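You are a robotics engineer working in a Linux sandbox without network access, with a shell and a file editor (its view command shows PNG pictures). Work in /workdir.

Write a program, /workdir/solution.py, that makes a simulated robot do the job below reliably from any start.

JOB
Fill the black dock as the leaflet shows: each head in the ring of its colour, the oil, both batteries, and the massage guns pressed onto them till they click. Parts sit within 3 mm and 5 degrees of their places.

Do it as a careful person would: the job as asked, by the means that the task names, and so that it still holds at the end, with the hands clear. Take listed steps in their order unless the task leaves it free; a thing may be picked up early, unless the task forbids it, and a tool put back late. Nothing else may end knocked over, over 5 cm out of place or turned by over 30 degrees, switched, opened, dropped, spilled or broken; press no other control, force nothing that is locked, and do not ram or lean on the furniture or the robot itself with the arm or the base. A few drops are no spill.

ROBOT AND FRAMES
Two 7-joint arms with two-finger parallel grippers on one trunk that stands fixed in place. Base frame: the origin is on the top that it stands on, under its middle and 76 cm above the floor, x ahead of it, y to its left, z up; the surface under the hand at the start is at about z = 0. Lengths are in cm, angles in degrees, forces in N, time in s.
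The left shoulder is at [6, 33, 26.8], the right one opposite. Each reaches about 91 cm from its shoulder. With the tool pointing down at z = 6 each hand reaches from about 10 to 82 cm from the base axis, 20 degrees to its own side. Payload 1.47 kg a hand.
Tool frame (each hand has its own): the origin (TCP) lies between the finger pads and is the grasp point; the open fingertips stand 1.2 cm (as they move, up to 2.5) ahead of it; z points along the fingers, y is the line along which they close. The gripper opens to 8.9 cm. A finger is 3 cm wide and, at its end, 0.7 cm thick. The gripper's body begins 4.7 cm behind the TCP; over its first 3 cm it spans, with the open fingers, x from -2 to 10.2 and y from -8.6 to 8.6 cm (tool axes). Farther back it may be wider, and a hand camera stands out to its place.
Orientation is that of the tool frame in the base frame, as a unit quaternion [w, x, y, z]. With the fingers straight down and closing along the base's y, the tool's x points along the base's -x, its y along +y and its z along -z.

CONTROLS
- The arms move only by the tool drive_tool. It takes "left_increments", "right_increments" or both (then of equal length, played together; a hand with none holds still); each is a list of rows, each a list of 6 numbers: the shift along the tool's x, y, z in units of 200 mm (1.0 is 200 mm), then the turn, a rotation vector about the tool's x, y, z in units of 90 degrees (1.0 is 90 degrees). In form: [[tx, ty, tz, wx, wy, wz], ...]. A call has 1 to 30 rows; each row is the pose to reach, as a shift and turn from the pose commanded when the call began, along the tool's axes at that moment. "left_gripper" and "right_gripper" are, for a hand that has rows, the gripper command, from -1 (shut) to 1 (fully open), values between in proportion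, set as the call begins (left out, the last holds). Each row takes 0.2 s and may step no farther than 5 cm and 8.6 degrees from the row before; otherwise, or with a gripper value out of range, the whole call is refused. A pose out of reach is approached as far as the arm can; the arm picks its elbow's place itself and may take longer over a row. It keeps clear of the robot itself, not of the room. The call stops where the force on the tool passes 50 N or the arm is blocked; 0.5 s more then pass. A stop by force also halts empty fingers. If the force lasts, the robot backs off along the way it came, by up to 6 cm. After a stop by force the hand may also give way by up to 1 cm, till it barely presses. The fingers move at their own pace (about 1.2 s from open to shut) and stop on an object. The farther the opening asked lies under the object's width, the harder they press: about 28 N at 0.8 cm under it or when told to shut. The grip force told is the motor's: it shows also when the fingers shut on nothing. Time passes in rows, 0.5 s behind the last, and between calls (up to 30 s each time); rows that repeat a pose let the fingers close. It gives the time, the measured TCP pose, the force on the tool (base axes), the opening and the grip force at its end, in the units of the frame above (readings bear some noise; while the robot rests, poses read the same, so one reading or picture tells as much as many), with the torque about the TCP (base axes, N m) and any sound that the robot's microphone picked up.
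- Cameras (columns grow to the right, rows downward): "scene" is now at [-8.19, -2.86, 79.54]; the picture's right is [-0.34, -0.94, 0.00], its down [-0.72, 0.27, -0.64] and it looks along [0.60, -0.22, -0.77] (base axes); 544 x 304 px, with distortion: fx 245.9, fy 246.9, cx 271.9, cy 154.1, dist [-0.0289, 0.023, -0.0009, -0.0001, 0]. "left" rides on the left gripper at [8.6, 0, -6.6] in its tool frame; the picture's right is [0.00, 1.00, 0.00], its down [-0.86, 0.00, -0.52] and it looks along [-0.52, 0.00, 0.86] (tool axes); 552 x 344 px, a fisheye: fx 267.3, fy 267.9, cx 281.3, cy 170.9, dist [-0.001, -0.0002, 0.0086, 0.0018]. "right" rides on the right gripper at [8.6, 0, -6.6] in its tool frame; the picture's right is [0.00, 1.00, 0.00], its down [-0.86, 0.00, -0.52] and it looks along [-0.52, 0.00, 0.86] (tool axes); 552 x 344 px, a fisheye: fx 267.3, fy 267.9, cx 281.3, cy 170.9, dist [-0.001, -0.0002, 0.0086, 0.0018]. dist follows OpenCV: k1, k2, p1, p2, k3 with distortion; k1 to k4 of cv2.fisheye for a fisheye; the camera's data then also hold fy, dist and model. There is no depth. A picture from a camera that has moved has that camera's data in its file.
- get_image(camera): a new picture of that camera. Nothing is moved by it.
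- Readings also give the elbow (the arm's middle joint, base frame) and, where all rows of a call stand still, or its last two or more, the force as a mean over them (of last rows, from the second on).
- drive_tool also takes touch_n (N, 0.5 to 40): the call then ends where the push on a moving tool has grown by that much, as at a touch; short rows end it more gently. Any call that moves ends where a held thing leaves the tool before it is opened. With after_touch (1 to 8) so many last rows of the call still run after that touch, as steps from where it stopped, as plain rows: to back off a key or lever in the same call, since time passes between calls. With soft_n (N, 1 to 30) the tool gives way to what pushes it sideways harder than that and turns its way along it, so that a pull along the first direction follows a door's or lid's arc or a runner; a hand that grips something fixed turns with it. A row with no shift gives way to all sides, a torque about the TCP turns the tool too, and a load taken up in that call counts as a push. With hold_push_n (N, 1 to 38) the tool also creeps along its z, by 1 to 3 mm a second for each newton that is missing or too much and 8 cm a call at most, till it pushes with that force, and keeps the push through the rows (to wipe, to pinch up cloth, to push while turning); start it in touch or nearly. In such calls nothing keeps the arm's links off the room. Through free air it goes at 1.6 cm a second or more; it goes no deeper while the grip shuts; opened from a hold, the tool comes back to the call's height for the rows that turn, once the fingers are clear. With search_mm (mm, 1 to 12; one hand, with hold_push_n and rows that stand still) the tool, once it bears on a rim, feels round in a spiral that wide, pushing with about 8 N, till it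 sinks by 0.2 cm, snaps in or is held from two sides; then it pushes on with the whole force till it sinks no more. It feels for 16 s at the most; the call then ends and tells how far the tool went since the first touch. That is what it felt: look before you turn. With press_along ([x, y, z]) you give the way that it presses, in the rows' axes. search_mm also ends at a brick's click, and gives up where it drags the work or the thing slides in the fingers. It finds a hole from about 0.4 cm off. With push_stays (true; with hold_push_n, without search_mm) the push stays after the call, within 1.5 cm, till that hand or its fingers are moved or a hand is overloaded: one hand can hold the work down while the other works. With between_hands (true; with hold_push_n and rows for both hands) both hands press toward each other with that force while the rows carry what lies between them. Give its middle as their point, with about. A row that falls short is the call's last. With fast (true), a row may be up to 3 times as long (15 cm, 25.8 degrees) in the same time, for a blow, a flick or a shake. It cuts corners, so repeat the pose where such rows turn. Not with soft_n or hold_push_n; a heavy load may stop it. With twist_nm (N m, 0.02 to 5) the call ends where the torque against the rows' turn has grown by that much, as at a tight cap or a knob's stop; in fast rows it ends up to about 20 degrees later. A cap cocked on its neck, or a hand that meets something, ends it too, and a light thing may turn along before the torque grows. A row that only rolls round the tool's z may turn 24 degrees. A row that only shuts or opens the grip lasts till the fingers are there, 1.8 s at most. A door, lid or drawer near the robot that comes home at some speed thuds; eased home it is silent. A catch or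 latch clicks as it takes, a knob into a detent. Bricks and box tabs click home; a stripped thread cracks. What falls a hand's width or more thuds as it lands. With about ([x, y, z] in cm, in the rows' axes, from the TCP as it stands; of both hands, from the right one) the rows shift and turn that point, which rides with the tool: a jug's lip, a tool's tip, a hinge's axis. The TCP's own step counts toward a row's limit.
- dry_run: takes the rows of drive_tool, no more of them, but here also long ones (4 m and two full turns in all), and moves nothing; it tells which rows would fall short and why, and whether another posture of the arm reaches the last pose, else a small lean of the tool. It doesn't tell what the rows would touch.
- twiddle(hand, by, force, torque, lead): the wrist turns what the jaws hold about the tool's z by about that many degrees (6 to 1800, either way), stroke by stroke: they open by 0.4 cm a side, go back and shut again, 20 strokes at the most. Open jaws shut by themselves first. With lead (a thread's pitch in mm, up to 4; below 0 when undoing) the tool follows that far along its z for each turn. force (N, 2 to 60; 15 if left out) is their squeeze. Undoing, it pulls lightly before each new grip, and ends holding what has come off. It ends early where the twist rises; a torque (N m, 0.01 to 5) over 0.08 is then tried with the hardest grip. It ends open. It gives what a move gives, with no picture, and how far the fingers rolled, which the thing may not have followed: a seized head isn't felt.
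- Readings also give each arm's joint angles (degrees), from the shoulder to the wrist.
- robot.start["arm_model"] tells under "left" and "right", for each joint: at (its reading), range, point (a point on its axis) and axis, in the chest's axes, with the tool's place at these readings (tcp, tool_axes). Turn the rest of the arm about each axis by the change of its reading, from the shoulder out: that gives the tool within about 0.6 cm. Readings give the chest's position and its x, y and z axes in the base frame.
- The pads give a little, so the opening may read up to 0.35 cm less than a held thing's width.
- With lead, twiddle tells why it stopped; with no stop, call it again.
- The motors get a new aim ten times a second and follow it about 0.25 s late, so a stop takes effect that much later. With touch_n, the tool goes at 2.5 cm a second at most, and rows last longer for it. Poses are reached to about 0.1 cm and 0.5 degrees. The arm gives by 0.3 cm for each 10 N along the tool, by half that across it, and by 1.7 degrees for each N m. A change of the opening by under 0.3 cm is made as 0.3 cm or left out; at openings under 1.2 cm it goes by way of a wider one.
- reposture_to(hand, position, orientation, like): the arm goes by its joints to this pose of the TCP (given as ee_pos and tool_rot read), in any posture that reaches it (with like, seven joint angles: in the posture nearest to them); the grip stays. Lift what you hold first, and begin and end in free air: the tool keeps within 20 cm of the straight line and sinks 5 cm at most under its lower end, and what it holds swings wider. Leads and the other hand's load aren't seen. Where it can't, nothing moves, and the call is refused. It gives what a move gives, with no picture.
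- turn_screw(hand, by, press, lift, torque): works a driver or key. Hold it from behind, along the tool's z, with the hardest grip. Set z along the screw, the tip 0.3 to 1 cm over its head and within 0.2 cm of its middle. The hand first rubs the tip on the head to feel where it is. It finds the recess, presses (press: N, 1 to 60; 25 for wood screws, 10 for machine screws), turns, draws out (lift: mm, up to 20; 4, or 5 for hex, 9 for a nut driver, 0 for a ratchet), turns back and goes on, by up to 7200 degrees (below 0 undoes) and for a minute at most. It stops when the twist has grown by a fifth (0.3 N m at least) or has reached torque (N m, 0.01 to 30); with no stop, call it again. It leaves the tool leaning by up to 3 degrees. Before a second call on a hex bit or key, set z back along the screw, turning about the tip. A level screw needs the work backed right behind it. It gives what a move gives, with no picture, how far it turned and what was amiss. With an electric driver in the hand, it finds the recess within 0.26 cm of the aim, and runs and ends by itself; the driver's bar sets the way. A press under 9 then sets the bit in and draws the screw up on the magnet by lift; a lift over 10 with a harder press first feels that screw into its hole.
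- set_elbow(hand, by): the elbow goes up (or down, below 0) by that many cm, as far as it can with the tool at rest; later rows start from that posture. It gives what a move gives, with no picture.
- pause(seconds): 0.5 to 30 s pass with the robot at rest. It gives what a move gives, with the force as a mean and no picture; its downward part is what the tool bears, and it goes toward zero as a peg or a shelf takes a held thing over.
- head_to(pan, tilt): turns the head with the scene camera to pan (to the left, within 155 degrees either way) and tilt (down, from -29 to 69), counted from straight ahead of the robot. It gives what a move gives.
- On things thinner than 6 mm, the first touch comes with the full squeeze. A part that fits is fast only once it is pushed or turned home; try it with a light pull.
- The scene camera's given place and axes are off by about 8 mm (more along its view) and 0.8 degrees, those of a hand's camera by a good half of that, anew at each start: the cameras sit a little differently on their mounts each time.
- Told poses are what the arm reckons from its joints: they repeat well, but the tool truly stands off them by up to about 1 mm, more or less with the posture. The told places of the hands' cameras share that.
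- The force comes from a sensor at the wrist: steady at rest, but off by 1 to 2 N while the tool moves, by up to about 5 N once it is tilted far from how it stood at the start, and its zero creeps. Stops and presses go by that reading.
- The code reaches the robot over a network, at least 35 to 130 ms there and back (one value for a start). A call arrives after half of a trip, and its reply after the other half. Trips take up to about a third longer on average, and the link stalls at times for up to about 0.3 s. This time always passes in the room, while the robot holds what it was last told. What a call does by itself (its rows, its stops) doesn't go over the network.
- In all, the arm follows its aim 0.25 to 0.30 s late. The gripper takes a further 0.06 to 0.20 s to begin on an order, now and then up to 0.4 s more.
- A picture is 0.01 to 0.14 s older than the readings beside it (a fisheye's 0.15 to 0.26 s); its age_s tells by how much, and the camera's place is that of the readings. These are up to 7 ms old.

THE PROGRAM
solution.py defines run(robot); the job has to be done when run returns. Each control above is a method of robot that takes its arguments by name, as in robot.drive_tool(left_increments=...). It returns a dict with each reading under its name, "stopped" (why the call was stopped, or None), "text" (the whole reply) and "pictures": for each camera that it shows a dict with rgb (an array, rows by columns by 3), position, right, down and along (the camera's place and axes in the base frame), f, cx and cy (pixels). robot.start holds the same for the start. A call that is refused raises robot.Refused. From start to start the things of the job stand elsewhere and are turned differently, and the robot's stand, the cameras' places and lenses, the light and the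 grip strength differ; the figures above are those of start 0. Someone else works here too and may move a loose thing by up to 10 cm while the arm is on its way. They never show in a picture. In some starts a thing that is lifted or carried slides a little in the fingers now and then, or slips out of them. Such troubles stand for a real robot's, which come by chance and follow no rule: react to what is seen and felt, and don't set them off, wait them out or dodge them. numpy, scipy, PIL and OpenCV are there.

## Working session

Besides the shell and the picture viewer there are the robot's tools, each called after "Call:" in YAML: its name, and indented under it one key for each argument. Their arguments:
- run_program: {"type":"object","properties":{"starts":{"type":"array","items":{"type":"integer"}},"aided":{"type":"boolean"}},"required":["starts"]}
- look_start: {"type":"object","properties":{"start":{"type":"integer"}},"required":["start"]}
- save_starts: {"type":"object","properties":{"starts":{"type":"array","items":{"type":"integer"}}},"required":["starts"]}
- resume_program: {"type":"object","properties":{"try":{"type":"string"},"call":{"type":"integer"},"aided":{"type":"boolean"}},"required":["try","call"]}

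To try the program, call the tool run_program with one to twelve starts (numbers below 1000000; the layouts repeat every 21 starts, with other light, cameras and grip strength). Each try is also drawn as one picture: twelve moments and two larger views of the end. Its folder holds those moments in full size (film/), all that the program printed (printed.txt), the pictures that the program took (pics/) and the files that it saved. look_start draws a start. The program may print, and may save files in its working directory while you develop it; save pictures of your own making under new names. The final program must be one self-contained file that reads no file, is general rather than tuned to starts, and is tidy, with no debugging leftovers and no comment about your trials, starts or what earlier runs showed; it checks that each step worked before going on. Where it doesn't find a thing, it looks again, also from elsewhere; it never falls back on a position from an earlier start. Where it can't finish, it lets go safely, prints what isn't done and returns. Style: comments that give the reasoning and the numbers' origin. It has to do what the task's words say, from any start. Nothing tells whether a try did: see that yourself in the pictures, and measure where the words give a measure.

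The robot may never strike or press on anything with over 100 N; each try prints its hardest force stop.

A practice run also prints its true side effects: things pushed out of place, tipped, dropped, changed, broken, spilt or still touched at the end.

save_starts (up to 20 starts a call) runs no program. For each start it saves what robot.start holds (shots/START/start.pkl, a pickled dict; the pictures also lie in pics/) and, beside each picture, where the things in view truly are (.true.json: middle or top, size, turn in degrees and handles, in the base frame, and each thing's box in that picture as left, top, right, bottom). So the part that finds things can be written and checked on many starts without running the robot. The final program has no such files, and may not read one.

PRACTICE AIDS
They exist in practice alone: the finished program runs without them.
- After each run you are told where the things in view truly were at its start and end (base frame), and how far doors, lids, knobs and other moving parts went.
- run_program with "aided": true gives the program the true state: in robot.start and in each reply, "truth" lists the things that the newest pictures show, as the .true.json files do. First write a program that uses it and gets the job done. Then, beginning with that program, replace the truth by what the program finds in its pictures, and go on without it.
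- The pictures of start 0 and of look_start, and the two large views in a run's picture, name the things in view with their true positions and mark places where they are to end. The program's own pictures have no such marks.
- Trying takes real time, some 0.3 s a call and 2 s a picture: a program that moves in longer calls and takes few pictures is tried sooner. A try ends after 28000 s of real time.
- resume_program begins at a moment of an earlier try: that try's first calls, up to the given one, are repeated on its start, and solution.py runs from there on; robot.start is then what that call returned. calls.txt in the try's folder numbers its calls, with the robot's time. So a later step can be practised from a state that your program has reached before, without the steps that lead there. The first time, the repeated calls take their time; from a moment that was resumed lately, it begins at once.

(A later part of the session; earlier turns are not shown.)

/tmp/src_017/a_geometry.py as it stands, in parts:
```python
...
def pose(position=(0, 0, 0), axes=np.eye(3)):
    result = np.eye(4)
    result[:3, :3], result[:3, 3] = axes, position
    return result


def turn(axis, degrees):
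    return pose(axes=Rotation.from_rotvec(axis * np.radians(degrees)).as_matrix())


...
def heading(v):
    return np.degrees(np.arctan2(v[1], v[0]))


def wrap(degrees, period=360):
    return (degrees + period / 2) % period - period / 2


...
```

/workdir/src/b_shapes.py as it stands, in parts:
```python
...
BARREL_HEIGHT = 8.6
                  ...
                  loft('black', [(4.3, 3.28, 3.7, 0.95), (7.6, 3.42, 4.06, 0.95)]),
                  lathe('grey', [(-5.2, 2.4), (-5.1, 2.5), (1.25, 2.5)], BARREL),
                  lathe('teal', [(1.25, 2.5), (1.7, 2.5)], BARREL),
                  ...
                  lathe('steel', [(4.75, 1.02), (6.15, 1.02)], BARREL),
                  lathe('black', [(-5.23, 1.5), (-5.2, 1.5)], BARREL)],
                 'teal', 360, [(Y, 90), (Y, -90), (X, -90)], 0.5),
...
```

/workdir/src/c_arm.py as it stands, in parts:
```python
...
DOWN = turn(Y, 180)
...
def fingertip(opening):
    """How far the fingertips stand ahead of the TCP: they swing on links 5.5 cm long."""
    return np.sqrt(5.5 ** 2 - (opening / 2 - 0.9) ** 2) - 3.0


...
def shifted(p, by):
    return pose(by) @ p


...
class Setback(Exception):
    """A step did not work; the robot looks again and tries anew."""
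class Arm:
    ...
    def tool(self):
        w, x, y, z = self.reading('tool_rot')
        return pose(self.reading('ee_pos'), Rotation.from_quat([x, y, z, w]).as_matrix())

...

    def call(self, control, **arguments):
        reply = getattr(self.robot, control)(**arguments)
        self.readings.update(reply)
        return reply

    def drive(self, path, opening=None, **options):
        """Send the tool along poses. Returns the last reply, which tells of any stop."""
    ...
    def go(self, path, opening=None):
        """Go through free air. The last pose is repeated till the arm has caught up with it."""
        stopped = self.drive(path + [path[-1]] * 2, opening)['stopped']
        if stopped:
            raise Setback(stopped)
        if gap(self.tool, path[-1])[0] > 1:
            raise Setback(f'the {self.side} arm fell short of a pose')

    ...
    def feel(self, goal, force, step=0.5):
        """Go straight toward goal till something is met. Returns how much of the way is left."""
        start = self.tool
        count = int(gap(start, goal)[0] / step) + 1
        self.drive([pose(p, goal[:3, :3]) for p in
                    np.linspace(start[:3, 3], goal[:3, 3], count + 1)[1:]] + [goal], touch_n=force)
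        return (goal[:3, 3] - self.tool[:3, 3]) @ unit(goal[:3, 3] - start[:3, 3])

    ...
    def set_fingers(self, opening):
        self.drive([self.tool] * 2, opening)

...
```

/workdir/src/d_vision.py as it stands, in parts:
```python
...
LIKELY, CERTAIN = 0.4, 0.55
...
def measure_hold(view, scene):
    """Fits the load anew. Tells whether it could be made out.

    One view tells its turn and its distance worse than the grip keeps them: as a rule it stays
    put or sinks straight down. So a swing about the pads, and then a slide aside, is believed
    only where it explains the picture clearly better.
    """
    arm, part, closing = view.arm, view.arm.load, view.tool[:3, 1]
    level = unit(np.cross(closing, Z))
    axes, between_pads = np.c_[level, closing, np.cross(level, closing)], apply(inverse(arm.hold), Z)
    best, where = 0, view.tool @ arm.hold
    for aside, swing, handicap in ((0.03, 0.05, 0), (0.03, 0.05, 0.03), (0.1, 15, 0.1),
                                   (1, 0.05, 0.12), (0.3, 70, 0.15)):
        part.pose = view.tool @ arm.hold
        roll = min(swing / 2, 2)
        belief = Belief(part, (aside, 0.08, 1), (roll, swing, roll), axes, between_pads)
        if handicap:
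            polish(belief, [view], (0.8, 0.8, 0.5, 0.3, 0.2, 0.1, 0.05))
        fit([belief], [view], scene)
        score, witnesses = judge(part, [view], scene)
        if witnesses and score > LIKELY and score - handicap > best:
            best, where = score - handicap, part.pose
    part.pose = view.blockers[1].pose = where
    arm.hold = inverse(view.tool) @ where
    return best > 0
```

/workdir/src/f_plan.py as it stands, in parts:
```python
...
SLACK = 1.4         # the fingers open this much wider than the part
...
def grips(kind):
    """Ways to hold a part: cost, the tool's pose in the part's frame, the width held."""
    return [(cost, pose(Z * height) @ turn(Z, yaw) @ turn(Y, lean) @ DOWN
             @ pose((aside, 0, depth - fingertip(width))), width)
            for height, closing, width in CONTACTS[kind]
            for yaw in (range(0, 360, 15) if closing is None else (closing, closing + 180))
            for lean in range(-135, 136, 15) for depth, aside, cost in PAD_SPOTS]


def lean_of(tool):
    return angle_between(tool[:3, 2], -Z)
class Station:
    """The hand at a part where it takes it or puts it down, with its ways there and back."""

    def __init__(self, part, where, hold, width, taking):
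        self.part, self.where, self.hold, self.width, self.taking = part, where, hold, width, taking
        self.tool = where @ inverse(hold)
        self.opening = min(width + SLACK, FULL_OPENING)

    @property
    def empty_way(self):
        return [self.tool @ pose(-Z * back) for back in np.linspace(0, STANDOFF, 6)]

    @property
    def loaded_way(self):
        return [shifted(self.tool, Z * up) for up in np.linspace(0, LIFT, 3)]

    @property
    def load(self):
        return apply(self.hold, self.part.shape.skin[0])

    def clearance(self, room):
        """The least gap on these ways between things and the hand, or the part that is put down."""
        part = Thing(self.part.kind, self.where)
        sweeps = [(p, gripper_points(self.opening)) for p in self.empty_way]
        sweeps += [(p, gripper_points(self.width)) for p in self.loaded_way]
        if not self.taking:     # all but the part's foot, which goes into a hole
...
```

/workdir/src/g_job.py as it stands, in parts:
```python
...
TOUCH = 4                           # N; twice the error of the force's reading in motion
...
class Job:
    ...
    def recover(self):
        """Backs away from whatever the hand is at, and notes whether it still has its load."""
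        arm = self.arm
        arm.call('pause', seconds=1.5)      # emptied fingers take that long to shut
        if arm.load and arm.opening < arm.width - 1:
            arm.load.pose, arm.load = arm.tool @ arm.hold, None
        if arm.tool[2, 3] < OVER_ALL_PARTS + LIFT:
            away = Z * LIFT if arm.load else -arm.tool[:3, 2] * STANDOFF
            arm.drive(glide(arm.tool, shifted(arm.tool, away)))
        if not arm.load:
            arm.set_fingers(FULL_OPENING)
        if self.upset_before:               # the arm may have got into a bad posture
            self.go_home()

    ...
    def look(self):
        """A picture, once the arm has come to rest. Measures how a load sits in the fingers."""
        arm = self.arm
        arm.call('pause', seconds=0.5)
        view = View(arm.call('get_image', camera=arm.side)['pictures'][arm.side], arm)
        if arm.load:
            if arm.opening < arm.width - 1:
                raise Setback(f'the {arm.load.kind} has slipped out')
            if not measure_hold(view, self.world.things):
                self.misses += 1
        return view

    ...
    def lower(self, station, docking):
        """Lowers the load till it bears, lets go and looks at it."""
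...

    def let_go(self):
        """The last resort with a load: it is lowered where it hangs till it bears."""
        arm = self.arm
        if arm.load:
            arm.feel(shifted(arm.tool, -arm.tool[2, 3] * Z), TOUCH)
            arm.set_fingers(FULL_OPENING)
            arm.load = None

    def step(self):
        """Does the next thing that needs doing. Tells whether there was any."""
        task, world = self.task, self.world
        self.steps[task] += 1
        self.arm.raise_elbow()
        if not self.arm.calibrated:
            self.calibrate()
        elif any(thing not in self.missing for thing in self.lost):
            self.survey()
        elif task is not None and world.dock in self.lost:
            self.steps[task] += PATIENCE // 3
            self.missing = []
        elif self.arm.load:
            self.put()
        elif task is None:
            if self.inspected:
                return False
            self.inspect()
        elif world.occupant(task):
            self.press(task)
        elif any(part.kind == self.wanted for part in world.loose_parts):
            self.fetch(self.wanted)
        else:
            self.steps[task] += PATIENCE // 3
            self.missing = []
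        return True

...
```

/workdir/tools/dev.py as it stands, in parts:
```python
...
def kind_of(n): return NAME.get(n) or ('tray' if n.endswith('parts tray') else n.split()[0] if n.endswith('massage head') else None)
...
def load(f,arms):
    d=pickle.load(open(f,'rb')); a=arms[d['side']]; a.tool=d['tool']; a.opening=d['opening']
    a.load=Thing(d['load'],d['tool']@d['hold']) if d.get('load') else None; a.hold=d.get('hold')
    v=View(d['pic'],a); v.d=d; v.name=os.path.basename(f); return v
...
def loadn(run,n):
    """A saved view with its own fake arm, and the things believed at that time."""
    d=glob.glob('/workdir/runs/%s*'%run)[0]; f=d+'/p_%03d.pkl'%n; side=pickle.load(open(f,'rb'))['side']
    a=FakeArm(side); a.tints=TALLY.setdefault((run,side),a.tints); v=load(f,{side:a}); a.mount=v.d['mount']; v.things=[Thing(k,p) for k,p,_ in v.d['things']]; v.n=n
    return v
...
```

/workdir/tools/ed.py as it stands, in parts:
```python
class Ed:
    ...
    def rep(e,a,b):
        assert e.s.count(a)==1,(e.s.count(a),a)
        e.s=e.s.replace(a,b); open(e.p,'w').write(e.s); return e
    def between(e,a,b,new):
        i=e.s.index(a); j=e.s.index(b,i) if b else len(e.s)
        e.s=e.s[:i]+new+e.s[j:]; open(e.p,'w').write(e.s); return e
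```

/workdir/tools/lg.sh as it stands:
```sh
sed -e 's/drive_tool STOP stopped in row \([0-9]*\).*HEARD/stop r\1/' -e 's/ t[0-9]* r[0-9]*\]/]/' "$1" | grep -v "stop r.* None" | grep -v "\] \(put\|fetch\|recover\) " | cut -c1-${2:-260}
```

```bash
cd /workdir; python - <<'E'
exec(open('/workdir/tools/ed.py').read())
Ed('b_shapes.py').rep("[(-5.2, 2.4), (-5.1, 2.5), (1.25, 2.5)]","[(-5.2, 1.5), (-4.85, 2.42), (1.25, 2.5)]").rep("[(-5.23, 1.5), (-5.2, 1.5)]","[(-5.22, 1.5), (-5.2, 1.5)]")
Ed('d_vision.py').rep("""        score, witnesses = judge(part, [view], scene)
        if witnesses and score > LIKELY and score - handicap > best:""","""        score = judge(part, [view], scene)[0]
        if score > LIKELY and score - handicap > best:""")
E
cat tools/ed.py; cat > /tmp/t4.py <<'E'
exec(open('/workdir/tools/dev.py').read())
_j=judge; J=[]
def judge(t,v,s):
    r=_j(t,v,s); J.append('%.2f(t%.1f)'%(r[0],t.tilt)); return r
for run in sys.argv[1:]:
  for f in sorted(glob.glob('/workdir/runs/%s/p_*.pkl'%run)):
    D=pickle.load(open(f,'rb')); n=int(f[-7:-4])
    if n>100: break
    v=loadn(run,n)
    if D['load']!='gun': continue
    J.clear(); ok=measure_hold(v,v.things); t=v.arm.load
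    u=min([u for u in D['truth'] if kind_of(u['name'])=='gun'],key=lambda u:np.linalg.norm(t.centre-u['centre']))
    print(run,n,ok,J,'err',t.centre-u['centre'],'tilt %.1f'%t.tilt,u.get('tilt'),'yaw %.1f'%wrap(heading(t.pose[:3,0])-u['yaw']))
E
OMP_NUM_THREADS=1 python /tmp/t4.py 019_start41 019_start28 019_start25 | cut -c1-200
```

```text
class Ed:
    def __init__(e,p): e.p='/workdir/src/'+p; e.s=open(e.p).read()
    def rep(e,a,b):
        assert e.s.count(a)==1,(e.s.count(a),a)
        e.s=e.s.replace(a,b); open(e.p,'w').write(e.s); return e
    def between(e,a,b,new):
        i=e.s.index(a); j=e.s.index(b,i) if b else len(e.s)
        e.s=e.s[:i]+new+e.s[j:]; open(e.p,'w').write(e.s); return e
019_start41 54 True ['0.93(t0.5)', '0.93(t0.5)', '0.91(t1.8)', '0.93(t0.5)', '0.91(t1.7)'] err [-0.16 -0.11  0.09] tilt 0.5 1 yaw -0.5
019_start41 55 True ['0.97(t0.2)', '0.97(t0.2)', '0.95(t0.6)', '0.97(t0.2)', '0.22(t158.6)'] err [ 0.06 -0.08  0.05] tilt 0.2 1 yaw 0.3
019_start41 56 True ['0.96(t0.2)', '0.96(t0.2)', '0.95(t0.6)', '0.96(t0.2)', '0.95(t0.6)'] err [ 0.08 -0.01  0.07] tilt 0.2 0 yaw 0.2
019_start41 59 True ['0.94(t0.2)', '0.94(t0.2)', '0.95(t0.2)', '0.94(t0.2)', '0.94(t0.3)'] err [ 0.09  0.02 -0.  ] tilt 0.2 0 yaw -0.3
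019_start41 60 True ['0.94(t0.3)', '0.94(t0.3)', '0.94(t0.9)', '0.94(t0.3)', '0.31(t174.6)'] err [ 0.   -0.04  0.03] tilt 0.3 0 yaw 0.4
019_start41 61 True ['0.95(t0.2)', '0.95(t0.2)', '0.92(t0.2)', '0.95(t0.2)', '0.92(t0.2)'] err [ 0.05 -0.03 -0.05] tilt 0.2 1 yaw -0.2
019_start41 67 True ['0.94(t0.2)', '0.94(t0.2)', '0.93(t0.3)', '0.93(t0.2)', '0.93(t0.3)'] err [0.08 0.02 0.09] tilt 0.2 0 yaw 0.1
019_start41 68 True ['0.94(t0.3)', '0.94(t0.3)', '0.96(t0.4)', '0.94(t0.3)', '0.95(t0.5)'] err [ 0.02  0.03 -0.04] tilt 0.3 1 yaw -0.8
019_start41 69 True ['0.93(t0.0)', '0.93(t0.0)', '0.94(t0.3)', '0.95(t0.0)', '0.93(t0.3)'] err [0.04 0.05 0.04] tilt 0.0 0 yaw -0.7
019_start41 72 True ['0.96(t0.5)', '0.96(t0.5)', '0.94(t0.4)', '0.96(t0.5)', '0.94(t0.4)'] err [0.03 0.03 0.07] tilt 0.5 1 yaw -0.3
019_start41 73 True ['0.93(t0.4)', '0.93(t0.4)', '0.95(t0.4)', '0.93(t0.4)', '0.15(t150.1)'] err [ 0.01  0.21 -0.07] tilt 0.4 4 yaw 0.3
019_start41 74 True ['0.94(t0.4)', '0.94(t0.4)', '0.93(t0.3)', '0.93(t0.4)', '0.20(t138.3)'] err [-0.08  0.21  0.03] tilt 0.4 4 yaw -0.5
019_start41 77 True ['0.95(t0.3)', '0.95(t0.3)', '0.95(t0.2)', '0.95(t0.3)', '0.95(t0.1)'] err [-0.    0.05 -0.04] tilt 0.3 1 yaw 0.1
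019_start41 78 True ['0.97(t0.1)', '0.97(t0.1)', '0.95(t0.2)', '0.96(t0.1)', '0.96(t0.3)'] err [ 0.05 -0.04 -0.04] tilt 0.1 1 yaw -0.1
019_start41 79 True ['0.91(t0.3)', '0.91(t0.3)', '0.95(t0.7)', '0.91(t0.3)', '0.21(t139.6)'] err [-0.05  0.27 -0.04] tilt 0.3 5 yaw 0.0
019_start41 82 True ['0.96(t0.3)', '0.96(t0.3)', '0.94(t1.1)', '0.96(t0.3)', '0.94(t1.1)'] err [-0.01 -0.02  0.18] tilt 0.3 1 yaw 0.0
019_start41 83 True ['0.98(t0.2)', '0.98(t0.2)', '0.95(t0.9)', '0.99(t0.2)', '0.95(t0.9)'] err [ 0.08 -0.02  0.03] tilt 0.2 0 yaw 0.5
019_start41 84 True ['0.96(t0.5)', '0.96(t0.5)', '0.93(t1.2)', '0.96(t0.5)', '0.93(t1.2)'] err [ 0.03 -0.02  0.1 ] tilt 0.5 1 yaw -0.2
019_start41 87 True ['0.96(t0.2)', '0.96(t0.2)', '0.93(t0.5)', '0.96(t0.2)', '0.93(t0.5)'] err [0.12 0.01 0.03] tilt 0.2 0 yaw 0.0
019_start41 88 True ['0.96(t0.2)', '0.96(t0.2)', '0.94(t0.6)', '0.96(t0.2)', '0.94(t0.6)'] err [ 0.03 -0.05  0.01] tilt 0.2 0 yaw -0.4
019_start41 89 True ['0.96(t0.2)', '0.96(t0.2)', '0.96(t0.3)', '0.96(t0.2)', '0.96(t0.5)'] err [ 0.05 -0.04  0.06] tilt 0.2 0 yaw -0.2
019_start41 92 True ['0.94(t0.2)', '0.94(t0.2)', '0.93(t0.7)', '0.95(t0.2)', '0.93(t0.7)'] err [0.04 0.05 0.  ] tilt 0.2 0 yaw 0.3
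019_start41 93 True ['0.96(t0.4)', '0.96(t0.4)', '0.95(t0.4)', '0.95(t0.4)', '0.28(t166.5)'] err [-0.   -0.03  0.02] tilt 0.4 1 yaw 0.4
019_start41 94 True ['0.94(t0.1)', '0.94(t0.1)', '0.94(t0.5)', '0.95(t0.1)', '0.94(t0.3)'] err [ 0.09 -0.03 -0.02] tilt 0.1 0 yaw 0.0
019_start41 97 True ['0.93(t0.4)', '0.93(t0.4)', '0.93(t0.6)', '0.93(t0.4)', '0.93(t0.6)'] err [ 0.01 -0.03 -0.04] tilt 0.4 1 yaw 0.0
019_start41 98 True ['0.95(t0.3)', '0.95(t0.3)', '0.94(t0.2)', '0.95(t0.3)', '0.94(t0.1)'] err [ 0.04 -0.02  0.02] tilt 0.3 1 yaw 0.4
019_start41 99 True ['0.93(t0.2)', '0.93(t0.2)', '0.93(t0.4)', '0.93(t0.2)', '0.92(t0.4)'] err [0.06 0.01 0.05] tilt 0.2 1 yaw 0.0
019_start28 57 True ['0.82(t0.2)', '0.82(t0.2)', '0.49(t8.3)', '0.83(t0.2)', '0.49(t8.3)'] err [ 0.02 -0.03  0.14] tilt 0.2 0 yaw -0.5
019_start28 58 True ['0.72(t0.2)', '0.73(t0.2)', '0.35(t11.3)', '0.74(t0.2)', '0.44(t11.0)'] err [-0.13 -0.07  0.1 ] tilt 0.2 0 yaw -0.2
019_start28 61 False ['0.11(t0.3)', '0.35(t0.3)', '0.26(t28.5)', '0.30(t0.3)', '0.24(t34.3)'] err [-0.09 14.89  3.83] tilt 0.3 0 yaw -0.0
019_start28 66 True ['0.68(t0.2)', '0.68(t0.2)', '0.49(t6.8)', '0.66(t0.2)', '0.52(t6.8)'] err [-0.09  0.02  0.03] tilt 0.2 0 yaw -0.3
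019_start28 67 True ['0.74(t0.2)', '0.74(t0.2)', '0.74(t7.2)', '0.78(t0.3)', '0.72(t7.1)'] err [-0.16 -0.04  0.02] tilt 0.2 0 yaw -0.2
019_start25 21 True ['0.83(t0.3)', '0.83(t0.3)', '0.85(t0.5)', '0.84(t0.3)', '0.84(t0.5)'] err [-0.    0.09 -0.  ] tilt 0.3 0 yaw -0.2
019_start25 22 True ['0.82(t0.3)', '0.82(t0.3)', '0.89(t0.6)', '0.80(t0.3)', '0.87(t0.9)'] err [ 0.1  -0.02  0.03] tilt 0.3 0 yaw 0.3
019_start25 57 True ['0.89(t0.3)', '0.89(t0.3)', '0.87(t1.1)', '0.89(t0.3)', '0.86(t0.9)'] err [-0.04  0.01  0.09] tilt 0.3 0 yaw -0.4
019_start25 58 True ['0.92(t0.5)', '0.92(t0.5)', '0.91(t0.6)', '0.92(t0.5)', '0.22(t49.9)'] err [-0.05  0.14  0.11] tilt 0.5 0 yaw -0.1
019_start25 59 True ['0.87(t0.3)', '0.87(t0.3)', '0.91(t0.8)', '0.87(t0.3)', '0.91(t0.8)'] err [0.04 0.03 0.02] tilt 0.3 0 yaw 0.3
019_start25 62 True ['0.84(t0.2)', '0.84(t0.2)', '0.86(t0.5)', '0.84(t0.2)', '0.95(t0.7)'] err [ 0.07 -0.02  0.03] tilt 0.2 0 yaw -0.0
019_start25 63 True ['0.88(t0.3)', '0.88(t0.3)', '0.87(t0.5)', '0.89(t0.4)', '0.16(t46.3)'] err [0.05 0.08 0.02] tilt 0.3 1 yaw 0.1
019_start25 64 True ['0.84(t0.2)', '0.84(t0.2)', '0.95(t0.9)', '0.84(t0.2)', '0.96(t1.0)'] err [0.03 0.02 0.17] tilt 0.9 0 yaw -0.1
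019_start25 67 True ['0.85(t0.3)', '0.85(t0.3)', '0.85(t0.6)', '0.86(t0.3)', '0.85(t0.6)'] err [ 0.03 -0.04  0.08] tilt 0.3 0 yaw 0.0
019_start25 68 True ['0.91(t0.1)', '0.91(t0.1)', '0.89(t0.3)', '0.91(t0.1)', '0.20(t49.2)'] err [-0.01  0.04 -0.  ] tilt 0.1 0 yaw 0.0
019_start25 69 True ['0.86(t0.3)', '0.86(t0.3)', '0.85(t0.4)', '0.87(t0.3)', '0.86(t0.6)'] err [ 0.02 -0.04  0.01] tilt 0.3 0 yaw -0.1
019_start25 72 True ['0.84(t0.3)', '0.84(t0.3)', '0.85(t0.9)', '0.86(t0.3)', '0.85(t0.8)'] err [ 0.01 -0.04  0.04] tilt 0.3 0 yaw 0.3
019_start25 73 True ['0.82(t0.3)', '0.82(t0.3)', '0.80(t0.5)', '0.82(t0.3)', '0.22(t49.7)'] err [0.08 0.09 0.03] tilt 0.3 0 yaw 0.1
019_start25 74 True ['0.85(t0.1)', '0.85(t0.1)', '0.83(t0.6)', '0.85(t0.1)', '0.83(t0.1)'] err [ 0.1  -0.07 -0.03] tilt 0.1 0 yaw 0.2
019_start25 77 True ['0.87(t0.0)', '0.87(t0.0)', '0.96(t0.7)', '0.86(t0.0)', '0.95(t0.7)'] err [ 0.06 -0.02  0.02] tilt 0.0 0 yaw -0.7
019_start25 78 True ['0.84(t0.2)', '0.84(t0.2)', '0.83(t0.2)', '0.83(t0.2)', '0.27(t41.9)'] err [0.04 0.08 0.08] tilt 0.2 0 yaw 0.1
019_start25 79 True ['0.86(t0.3)', '0.86(t0.3)', '0.80(t0.7)', '0.87(t0.3)', '0.83(t0.8)'] err [ 0.05  0.01 -0.03] tilt 0.3 0 yaw 0.3
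019_start25 82 True ['0.85(t0.4)', '0.85(t0.4)', '0.97(t0.8)', '0.85(t0.4)', '0.97(t0.7)'] err [-0.01 -0.04  0.15] tilt 0.8 1 yaw 0.4
019_start25 83 True ['0.92(t0.2)', '0.92(t0.2)', '0.89(t0.4)', '0.92(t0.2)', '0.20(t46.9)'] err [-0.06  0.07 -0.  ] tilt 0.2 0 yaw 0.1
019_start25 84 True ['0.85(t0.2)', '0.85(t0.2)', '0.97(t0.9)', '0.85(t0.2)', '0.97(t0.9)'] err [-0.03  0.03  0.11] tilt 0.9 0 yaw 0.0
019_start25 87 True ['0.88(t0.5)', '0.88(t0.5)', '0.96(t0.8)', '0.88(t0.5)', '0.95(t1.1)'] err [-0.03 -0.01  0.04] tilt 0.5 1 yaw 0.1
019_start25 88 True ['0.89(t0.3)', '0.89(t0.3)', '0.87(t0.6)', '0.91(t0.3)', '0.19(t52.2)'] err [-0.06  0.13  0.05] tilt 0.3 1 yaw 0.2
019_start25 89 True ['0.88(t0.3)', '0.88(t0.3)', '0.96(t0.8)', '0.88(t0.3)', '0.96(t0.9)'] err [-0.02  0.04  0.08] tilt 0.3 0 yaw -0.1
019_start25 92 True ['0.86(t0.3)', '0.86(t0.3)', '0.83(t0.6)', '0.86(t0.3)', '0.95(t1.2)'] err [-0.01 -0.05 -0.06] tilt 0.3 1 yaw -0.0
019_start25 93 True ['0.89(t0.2)', '0.89(t0.2)', '0.87(t0.5)', '0.90(t0.2)', '0.18(t47.9)'] err [0.01 0.13 0.05] tilt 0.2 0 yaw 0.1
019_start25 94 True ['0.86(t0.2)', '0.86(t0.2)', '0.96(t0.8)', '0.86(t0.2)', '0.98(t0.8)'] err [ 0.05 -0.08  0.11] tilt 0.8 0 yaw -0.2
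019_start25 97 True ['0.92(t0.2)', '0.92(t0.2)', '0.94(t0.7)', '0.92(t0.2)', '0.94(t0.7)'] err [-0.03 -0.06 -0.01] tilt 0.2 0 yaw 0.0
019_start25 98 True ['0.89(t0.3)', '0.89(t0.3)', '0.88(t0.7)', '0.93(t0.3)', '0.16(t46.4)'] err [0.05 0.1  0.06] tilt 0.3 0 yaw 0.0
019_start25 99 True ['0.92(t0.1)', '0.92(t0.1)', '0.86(t0.5)', '0.93(t0.1)', '0.96(t0.6)'] err [-0.02 -0.04 -0.01] tilt 0.1 0 yaw -0.1
```

```bash
cd /workdir; grep -h -B3 -A4 "left the tool" runs/01[5-9]*/log.txt | grep -v "^--" | sed -e 's/drive_tool STOP stopped in //; s/the commanded pose is now the measured one//; s/(right hand)//' | cut -c1-190 | head -90; sed -n '/held thing left/{p}' runs/019_start28/calls.txt | head; head -5 runs/019_start28/calls.txt
```

```text
[c515 t1084 r1106]  hold 104 gun ['0.96', '0.94', '0.39'] d [ 0.02  0.05 -0.09] rot [-0. -0.  0.] w4.00 err[-0.03 -0.15  0.09] y4 t85/84
[c516 t1086 r1109]    elbow [ 20.  38.  42. 117.  28.   0. -70.] [ 38.  32.  24. 112.  65.   9. -97.]
[c516 t1086 r1109] put r 
[c517 t1087 r1111]    row 1 : the held thing left the tool;  HEARD None F [ 0.  -0.9 -0.4] w 0.0 [37.49 21.88  7.81]
Looking again: stopped in row 1 : the held thing left the tool; 
[c517 t1087 r1111] recover r 
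[c520 t1093 r1115] survey r 
[c529 t1112 r1129]  check [105, 106, 107] 
[c529 t1112 r1131]  search [105, 106, 107] [38. 20.  3.] not:  hunches []
[c535 t1137 r1151]  feel left 0.03 F [ 0.1 -0.8 -0.6] off [0.   0.01 0.04]
[c539 t1142 r1159]  hold 109 gun ['0.85', '0.86', '0.91'] d [ 0.01 -0.01  0.09] rot [-0. -0.  0.] w4.00 err[-0.09 -0.04 -0.05] y-0 t85/85
[c539 t1142 r1159] put r 
[c540 t1147 r1165]    row 17 : the held thing left the tool;  HEARD None F [ 0.3 -0.9  0.1] w 0.0 [33.9  21.49  7.86]
Looking again: stopped in row 17 : the held thing left the tool; 
[c540 t1147 r1165] recover r 
[c543 t1154 r1170] survey r 
Looking again: the right arm fell short of a pose
[c544 t1154 r1171] recover r 
[c218 t494 r497] take r gun [ 57.5 -56.8  10.1] y-83 l0 c3.00 q[ -15.    7.    6.  126.   19.   50. -106.]
[c221 t499 r500]  check [48] gun 0.80/1 d0.12 a0.0 err[ 0.09 -0.1  -0.05] y-1 t0/0 | tray 0.81/1 d0.04 a0.5 
[c223 t504 r503]  feel left 0.02 F [0.2 0.1 0. ] off [ 0.03 -0.05  0.02]
[c225 t509 r507]    row 8 : the held thing left the tool;  HEARD None F [-0.7 -0.1  2.3] w 0.0 [ 57.6  -56.69  13.95]
Looking again: stopped in row 8 : the held thing left the tool; 
[c225 t509 r507] recover r 
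[c228 t514 r512] survey r 
[c233 t526 r521]    elbow [ -2.  23. -30.  94.   8.  65.  71.] [ -2.  23. -30.  94.   8.  65.  71.]
[c239 t540 r530]  check [49, 50, 51] tray 0.72/3 d0.20 a0.5 err[-0.17  0.07 -0.05] y-1 t0/0
[c251 t595 r668]  hold 58 gun ['0.85', '0.85', '0.81', '0.85', '0.79'] d [ 0.   -0.04  0.05] rot [ 0. -0. -0.] w4.96 err[ 0.04  0.11 -0.06] y-1 t0/1
[c252 t596 r670]    elbow [  9.  -9. -31. 142.  -7.  47.  44.] [  9.  -9. -31. 142.  -7.  47.  44.]
[c252 t596 r670] put r 
[c253 t600 r674]    row 18 : the held thing left the tool;  HEARD None F [-0.1 -0.1  1. ] w 3.8 [ 49.98 -32.81  20.08]
Looking again: stopped in row 18 : the held thing left the tool; 
[c253 t600 r674] recover r 
[c256 t606 r679] survey r 
[c263 t621 r690]    elbow [ 26. -23. -26. 148. -19.  30.  14.] [ 26. -23. -26. 148. -19.  30.  14.]
[c266 t628 r695]  check [59, 60, 61] dock 0.71/3 d0.13 a0.1 err[0.04 0.08 0.02] y0 t0/0 | cushion 0.75/3 d0.22 a0.0 err[ 0.03  0.1  -0.09] y-0 t0/0 | wedge 0.54/3 d0.14 a0.7 err[-0.06  0.14 
[c276 t648 r725] take r gun [57.9  8.1  8.7] y91 l0 c1.60 q[  1.  -4.   7. 123.   0.  61.   8.]
[c279 t655 r731]  check [60] gun 0.76/1 d0.06 a0.7 err[-0.1   0.05 -0.05] y-0 t0/0 | tray 0.95/1 d0.27 a0.1 
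[c281 t660 r735]  feel left -0.00 F [ 0.1  0.2 -0.3] off [ 0.05 -0.04 -0.  ]
[c283 t664 r739]    row 9 : the held thing left the tool;  HEARD None F [ 0.3 -0.2 -0.2] w 4.04 [57.92  8.1  12.59]
Looking again: stopped in row 9 : the held thing left the tool; 
[c283 t664 r739] recover r 
[c285 t666 r743]    row 3 : the held thing left the tool;  HEARD None F [ 0.  -0.2  0.1] w 1.89 [57.95  8.09 15.97]
[c285 t666 r743] put r 
Looking again: the gun has slipped out
[c288 t673 r749] recover r 
[c291 t678 r754] go_home r 
[c286 t657 r723] take r gun [ 42.5 -20.    8.3] y-150 l0 c1.60 q[ -0. -11.  20. 140.   5.  50. -14.]
[c289 t660 r726]  check [63] bullet 0.94/1 d0.09 a0.2  | flat 0.93/1 d0.09 a0.1  | gun 0.79/1 d0.01 a0.1 err[ 0.02  0.01 -0.05] y-0 t0/0
[c291 t665 r730]  feel left -0.02 F [-0.3  0.   0. ] off [-0.02 -0.02 -0.02]
[c293 t670 r735]    row 11 : the held thing left the tool;  HEARD None F [-1.3  0.   1.8] w 3.76 [ 42.51 -19.95  12.46]
Looking again: stopped in row 11 : the held thing left the tool; 
[c293 t670 r735] recover r 
[c295 t673 r738]    row 3 : the held thing left the tool;  HEARD None F [-0.2  0.1  0.3] w 0.0 [ 42.59 -19.92  16.79]
[c296 t675 r740] survey r 
[c300 t683 r746]    elbow [-13. -16.  26. 135.   3.  58.  71.] [-13. -16.  26. 135.   3.  58.  71.]
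[c301 t685 r750]    elbow [-13. -16.  26. 135.   3.  58.  71.] [-13. -16.  26. 135.   3.  58.  71.]
[c305 t695 r759]  search [64, 65] [ 42. -20.   3.] not:  hunches []
1 1.2 s drive_tool
2 4.5 s reposture_to
3 5.4 s drive_tool
4 9.0 s reposture_to
5 12.4 s drive_tool
```

```bash
cd /workdir; python - <<'E'
exec(open('/workdir/tools/ed.py').read())
Ed('c_arm.py').rep('''    def call(self, control, **arguments):''','''    @property
    def slipped(self):
        """Has the load left the pads? While it is held, the opening varies by a millimetre or two."""
        return bool(self.load) and self.opening < self.width - 0.5

    def check_grip(self):
        if self.slipped:
            raise Setback(f'the {self.load.kind} has slipped out')

    def call(self, control, **arguments):''').rep('''        stopped = self.drive(path + [path[-1]] * 2, opening)['stopped']
''','''        self.check_grip()
        stopped = self.drive(path + [path[-1]] * 2, opening)['stopped']
''')
Ed('g_job.py').rep('''        if arm.load and arm.opening < arm.width - 1:
            arm.load.pose, arm.load = arm.tool @ arm.hold, None
''','''        if arm.slipped:
            self.let_go()
''').rep('''        if arm.load:
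            if arm.opening < arm.width - 1:
                raise Setback(f'the {arm.load.kind} has slipped out')
            if not measure_hold(view, self.world.things):
                self.misses += 1
''','''        arm.check_grip()
        if arm.load and not measure_hold(view, self.world.things):
            self.misses += 1
''').between('    def let_go(self):','    def step(self):','''    def let_go(self):
        """Gives up a load. If the fingers still pinch it, it is first lowered till it bears."""
        arm = self.arm
        if arm.load:
            if arm.opening > 0.5:
                arm.feel(shifted(arm.tool, -arm.tool[2, 3] * Z), TOUCH)
            arm.load.pose, arm.load = arm.tool @ arm.hold, None
            arm.set_fingers(arm.width + SLACK)

''')
Ed('f_plan.py').rep('''    """Ways to hold a part: cost, the tool's pose in the part's frame, the width held."""
    return [(cost, pose(Z * height) @ turn(Z, yaw) @ turn(Y, lean) @ DOWN
             @ pose((aside, 0, depth - fingertip(width))), width)
''','''    """Ways to hold a part: cost, the tool's pose in the part's frame, the width held.

    A gun may roll about its barrel. That shows only by its handle, which the barrel hides unless
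    the hand leans so that its camera is lower.
    """
    return [(cost + 40 * (height == BARREL_HEIGHT and lean >= 0),
             pose(Z * height) @ turn(Z, yaw) @ turn(Y, lean) @ DOWN
             @ pose((aside, 0, depth - fingertip(width))), width)
''')
E
sh tools/build.sh; grep -h "^\[c.* hold " runs/01[79]*/log.txt | awk '{k=$6; for(i=1;i<=NF;i++) if($i~/^w[0-9]/) print k,$i}' | sort | uniq -c | awk '{printf "%s:%s(%s) ",$2,$3,$1}'; echo; grep -h -o "LOST [a-z]* [0-9./]* d[0-9.]* a[0-9.]* err[^|]*" runs/01[5-9]*/log.txt | head -40
```

```text
1991 solution.py
ball:w4.00(3) ball:w4.03(3) ball:w4.04(2) ball:w4.08(6) ball:w4.11(2) ball:w4.12(12) ball:w4.16(2) battery:w3.39(30) battery:w3.40(139) battery:w3.41(2) battery:w3.99(2) battery:w4.00(34) battery:w4.01(6) bullet:w2.31(2) bullet:w2.32(3) bullet:w2.34(2) bullet:w2.36(11) bullet:w2.37(2) bullet:w2.39(2) bullet:w2.41(2) cushion:w3.35(2) cushion:w3.40(6) cushion:w3.41(2) cushion:w3.43(2) cushion:w3.44(6) cushion:w3.45(2) cushion:w3.48(2) cushion:w3.49(2) flat:w3.68(6) flat:w3.72(1) flat:w3.74(2) flat:w3.76(13) flat:w3.79(2) flat:w3.80(4) fork:w4.24(2) fork:w4.28(10) fork:w4.30(2) fork:w4.31(4) fork:w4.32(15) fork:w4.33(2) fork:w4.36(2) gun:w3.99(5) gun:w4.00(22) gun:w4.88(19) gun:w4.91(96) gun:w4.92(15) gun:w4.96(262) gun:w4.97(18) gun:w5.00(5) oil:w3.15(48) oil:w3.19(18) oil:w3.20(2) oil:w3.23(2) oil:w3.24(2) oil:w3.28(12) oil:w3.29(32) wedge:w4.16(21) wedge:w4.17(4) 
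LOST flat 0.80/1 d0.61 a1.6 err[ 0.05 -0.05 -0.61] y0 t2/0
LOST oil 0.69/1 d0.43 a6.3 err[ 0.02  0.29 -0.16] y0 t6/0
LOST oil 0.56/1 d0.39 a7.2 err[ 0.3  -0.21 -0.2 ] y-0 t7/0 
LOST oil 0.60/1 d0.65 a6.7 err[ 0.26 -0.2  -0.33] y0 t7/0 
LOST gun 0.21/1 d0.37 a2.4 err[ 2.03 -0.05 -0.05] y-4 t0/0
LOST bullet 0.00/1 d0.31 a0.3 err[5.66 2.18 2.23] y0 t0/90
LOST tray 0.38/1 d0.31 a0.3 err[-0.12  4.9  -0.05] y0 t0/0
LOST bullet 0.03/1 d0.84 a0.4 err[ 3.75 -0.27  2.23] y-0 t0/90
LOST oil 0.31/3 d0.14 a0.1 err[-0.01  0.07 -0.1 ] y-0 t0/0 
LOST battery 0.12/3 d0.21 a0.7 err[ 0.1   0.04 -0.18] y-0 t0/0
LOST battery 0.18/1 d0.37 a0.5 err[ 0.59 -0.06 -2.18] y64 t108/0
LOST cushion 0.00/1 d0.01 a0.1 err[-0.05 -0.09 -0.05] y0 t0/0 
LOST gun 0.28/1 d0.08 a0.8 err[ 0.06  0.06 -0.05] y0 t0/0 
LOST gun 0.30/1 d0.03 a1.2 err[ 0.04  0.06 -0.05] y1 t0/0 
LOST cushion 0.02/1 d0.04 a0.1 err[-0.04 -0.08 -0.09] y0 t0/0
LOST gun 0.25/1 d0.01 a0.9 err[ 0.04  0.02 -0.05] y1 t0/0 
LOST cushion 0.00/1 d0.03 a0.1 err[-0.03 -0.08 -0.1 ] y0 t0/0
LOST gun 0.24/1 d0.04 a1.1 err[ 0.05  0.03 -0.05] y1 t0/0 
LOST cushion 0.00/1 d0.05 a0.4 err[-0.03 -0.09 -0.09] y-0 t0/0
LOST cushion 0.00/1 d0.05 a0.3 err[-0.03 -0.09 -0.1 ] y0 t0/0 
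LOST gun 0.32/1 d0.10 a0.8 err[ 0.07 -0.02 -0.05] y0 t0/0
LOST cushion 0.00/1 d0.03 a0.2 err[-0.02 -0.09 -0.09] y0 t0/0 
LOST gun 0.21/1 d0.11 a1.1 err[ 0.06  0.02 -0.05] y1 t0/0
LOST cushion 0.00/1 d0.06 a0.2 err[-0.06 -0.11 -0.08] y-0 t0/0 
LOST gun 0.29/1 d0.09 a0.9 err[ 0.06 -0.04 -0.05] y0 t0/0
LOST cushion 0.02/1 d0.04 a0.4 err[-0.03 -0.07 -0.1 ] y0 t0/0 
LOST gun 0.31/1 d0.02 a0.5 err[ 0.01  0.04 -0.05] y1 t0/0 
LOST cushion 0.02/1 d0.04 a0.2 err[-0.05 -0.09 -0.1 ] y-0 t0/0
LOST gun 0.29/1 d0.02 a0.8 err[ 0.04  0.02 -0.05] y1 t0/0 
LOST cushion 0.02/1 d0.05 a0.1 err[-0.04 -0.1  -0.08] y-0 t0/0
LOST cushion 0.00/1 d0.08 a0.2 err[-0.   -0.11 -0.09] y0 t0/0 
LOST gun 0.29/1 d0.15 a0.5 err[ 0.08  0.01 -0.05] y0 t0/0
LOST cushion 0.00/1 d0.04 a0.1 err[-0.01 -0.09 -0.12] y0 t0/0 
LOST gun 0.27/1 d0.08 a0.9 err[ 0.06 -0.02 -0.05] y1 t0/0
LOST gun 0.21/1 d0.03 a0.3 err[ 0.08 -0.02 -0.05] y0 t0/0 
LOST cushion 0.02/1 d0.04 a0.2 err[-0.04 -0.1  -0.08] y-0 t0/0
LOST cushion 0.02/1 d0.05 a0.3 err[-0.02 -0.08 -0.12] y0 t0/0 
LOST gun 0.29/1 d0.04 a1.0 err[ 0.05  0.01 -0.05] y1 t0/0
LOST gun 0.25/1 d0.10 a1.4 err[ 0.03  0.06 -0.05] y1 t0/0 
LOST cushion 0.00/1 d0.05 a0.1 err[-0.08 -0.12 -0.05] y0 t0/0
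```

```bash
cd /workdir; export OMP_NUM_THREADS=1; (timeout 560 python tools/sim.py 0 1 3 4 6 10 2>&1 | tail -30 | cut -c1-200) > /tmp/s1.txt & (timeout 560 python tools/sim.py 11 12 15 17 18 19 20 2>&1 | tail -30| cut -c1-200) > /tmp/s2.txt; wait; cat /tmp/s1.txt /tmp/s2.txt
```

```text
0 35s undone []
    cus1.9 wed2.6 gun1.9 for1.9 bul1.2 fla1.2 bal1.9 oil2.6 bat1.2 bat1.2 gun2.6 gun2.6
    gun d1.9 r (53,3) y-86 l15v c0.8 -> stand(42,-8) y-150 l15v c1.6 q[19. -3. 66.]
1 63s undone []
    gun2.6 cus1.9 wed2.6 for1.9 bul1.2 fla1.2 bal1.9 oil2.6 bat1.2 bat1.2 gun2.6 gun2.6
    gun d2.6 r (58,-52) y92 l15v c1.6 -> stand(46,-44) y150 l15v c1.6 q[ 1.  4. 63.]
    flat d1.2 r (63,18) y-145 l30^ c1.2 -> DOCK(60,-22) y156 l30^ c0.6 q[-15. -47.  19.]
3 41s undone []
    cus1.2 wed2.6 gun2.6 for2.6 for1.9 bul1.2 fla1.2 bal1.9 oil2.6 bat1.2 bat2.6 bat0.7 gun2.6 gun2.6
    gun d2.6 r (57,7) y-88 l0 c1.1 -> stand(46,-28) y180 l0 c1.6 q[-10.  -1.  44.]
    fork d2.6 l (64,5) y118 l15^ c1.3 -> stand(46,-20) y120 l15^ c1.6 q[11. -8. 36.]
    flat d1.2 r (65,14) y-148 l30^ c1.1 -> DOCK(69,-22) y166 l30^ c0.6 q[ -7. -35.  16.]
    battery d2.6 r (57,17) y-88 l15^ c1.4 -> stand(46,-12) y180 l15^ c1.5 q[-24. -15.  20.]
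4 43s undone []
    cus0.8 wed2.6 gun2.6 for1.9 bul1.2 fla1.2 bal1.9 oil2.6 bat1.2 bat1.2 gun2.6 gun2.6
    gun d2.6 r (58,8) y-90 l0 c1.2 -> stand(46,0) y-150 l0 c1.6 q[-1.  0. 50.]
    flat d1.2 r (66,15) y-150 l30^ c1.2 -> DOCK(55,-26) y-121 l30^ c0.6 q[59. 30. 22.]
6 46s undone []
    cus1.2 wed2.6 for1.9 bul1.2 fla1.2 bal1.9 oil2.6 bat1.2 bat1.2 gun0.8 gun2.6
    flat d1.2 r (63,17) y-142 l30^ c1.2 -> DOCK(63,-20) y150 l30^ c0.6 q[-19. -38.  24.]
    gun d0.8 r (54,5) y-30 l32^ c0.1 -> DOCK(50,-11) y-90 l60v c0.6 q[ -8. -35. 100.]
10 40s undone []
    cus1.2 wed2.6 for1.9 bul1.2 fla0.7 bal1.9 oil2.6 bat1.2 bat1.2 gun2.6 gun2.6
    flat d0.7 l (65,17) y172 l15^ c1.3 -> DOCK(54,-25) y132 l15^ c0.9 q[ 22. -23.  54.]
    battery d1.2 r (57,18) y-83 l15^ c0.3 -> DOCK(47,-12) y177 l15^ c0.9 q[ -9. -18.  25.]
11 93s undone []
    cus1.2 wed2.6 for1.9 bul1.2 fla1.2 bal1.9 oil2.6 bat1.2 bat1.2 gun2.6 gun2.6
    cushion d1.2 r (66,-49) y-152 l15^ c0.5 -> DOCK(49,-18) y-167 l15^ c0.9 q[17. -5. 21.]
    flat d1.2 l (65,14) y-178 l15^ c1.4 -> DOCK(57,-13) y133 l15^ c0.9 q[ 27. -25.  41.]
    battery d1.2 r (57,16) y-88 l15^ c0.3 -> DOCK(49,-26) y178 l15^ c0.9 q[-11. -10.  20.]
12 34s undone []
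    cus1.2 wed2.6 for1.9 bul1.2 fla1.2 bal1.9 oil2.6 bat1.2 bat1.2 gun2.6 gun2.6
    cushion d1.2 r (65,-52) y-163 l15^ c0.4 -> DOCK(63,-18) y-172 l15^ c0.9 q[ 2. -5. 29.]
    battery d1.2 r (57,14) y-92 l15^ c0.3 -> DOCK(54,-33) y-97 l15^ c0.9 q[ 4. 21. 44.]
15 37s undone []
    cus1.9 wed2.6 gun1.9 for1.9 bul1.2 fla1.2 bal1.9 oil2.6 bat1.2 bat2.6 bat1.2 gun2.6 gun2.6
    gun d1.9 r (57,10) y-94 l0 c1.1 -> stand(46,-44) y150 l0 c1.6 q[-3. -0. 45.]
    flat d1.2 r (66,16) y-154 l30^ c1.2 -> DOCK(61,-20) y153 l30^ c0.6 q[-23. -39.  21.]
    battery d2.6 r (58,20) y-94 l30^ c1.2 -> stand(46,8) y-90 l30^ c1.4 q[32. 30. 19.]
17 36s undone []
    cus1.2 wed2.6 for1.9 bul1.2 fla1.2 bal1.9 oil2.6 bat1.2 bat1.2 gun2.6 gun2.6
    battery d1.2 r (58,14) y-89 l15^ c0.3 -> DOCK(54,-34) y95 l15^ c0.9 q[-11. -18.  44.]
18 60s undone []
    cus1.9 wed2.6 for1.9 bul1.2 fla1.2 bal1.9 oil2.6 bat1.2 bat1.2 gun2.6 gun2.6
    flat d1.2 l (65,16) y92 l30^ c1.3 -> DOCK(57,-27) y115 l30^ c0.6 q[-1. 17. 31.]
    battery d1.2 r (57,17) y-88 l15^ c0.3 -> DOCK(51,-14) y175 l15^ c0.9 q[-11. -14.  25.]
19 36s undone []
    cus1.2 wed2.6 gun2.6 for1.9 bul1.2 fla1.2 bal1.9 oil2.6 bat1.2 bat1.2 gun2.6 gun2.6
    gun d2.6 r (57,3) y-92 l15v c1.3 -> stand(42,12) y-120 l15v c1.6 q[ 23. -16.  81.]
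20 46s undone []
    cus1.2 wed2.6 for1.9 bul1.2 fla1.2 bal1.9 oil2.6 bat1.2 bat2.6 bat1.2 gun2.6 gun2.6
    flat d1.2 l (66,17) y180 l15^ c1.4 -> DOCK(53,-22) y144 l15^ c0.9 q[ 22. -27.  48.]
    battery d2.6 l (58,19) y-90 l0 c1.2 -> stand(46,4) y150 l0 c1.6 q[ 33. -16.  43.]
```

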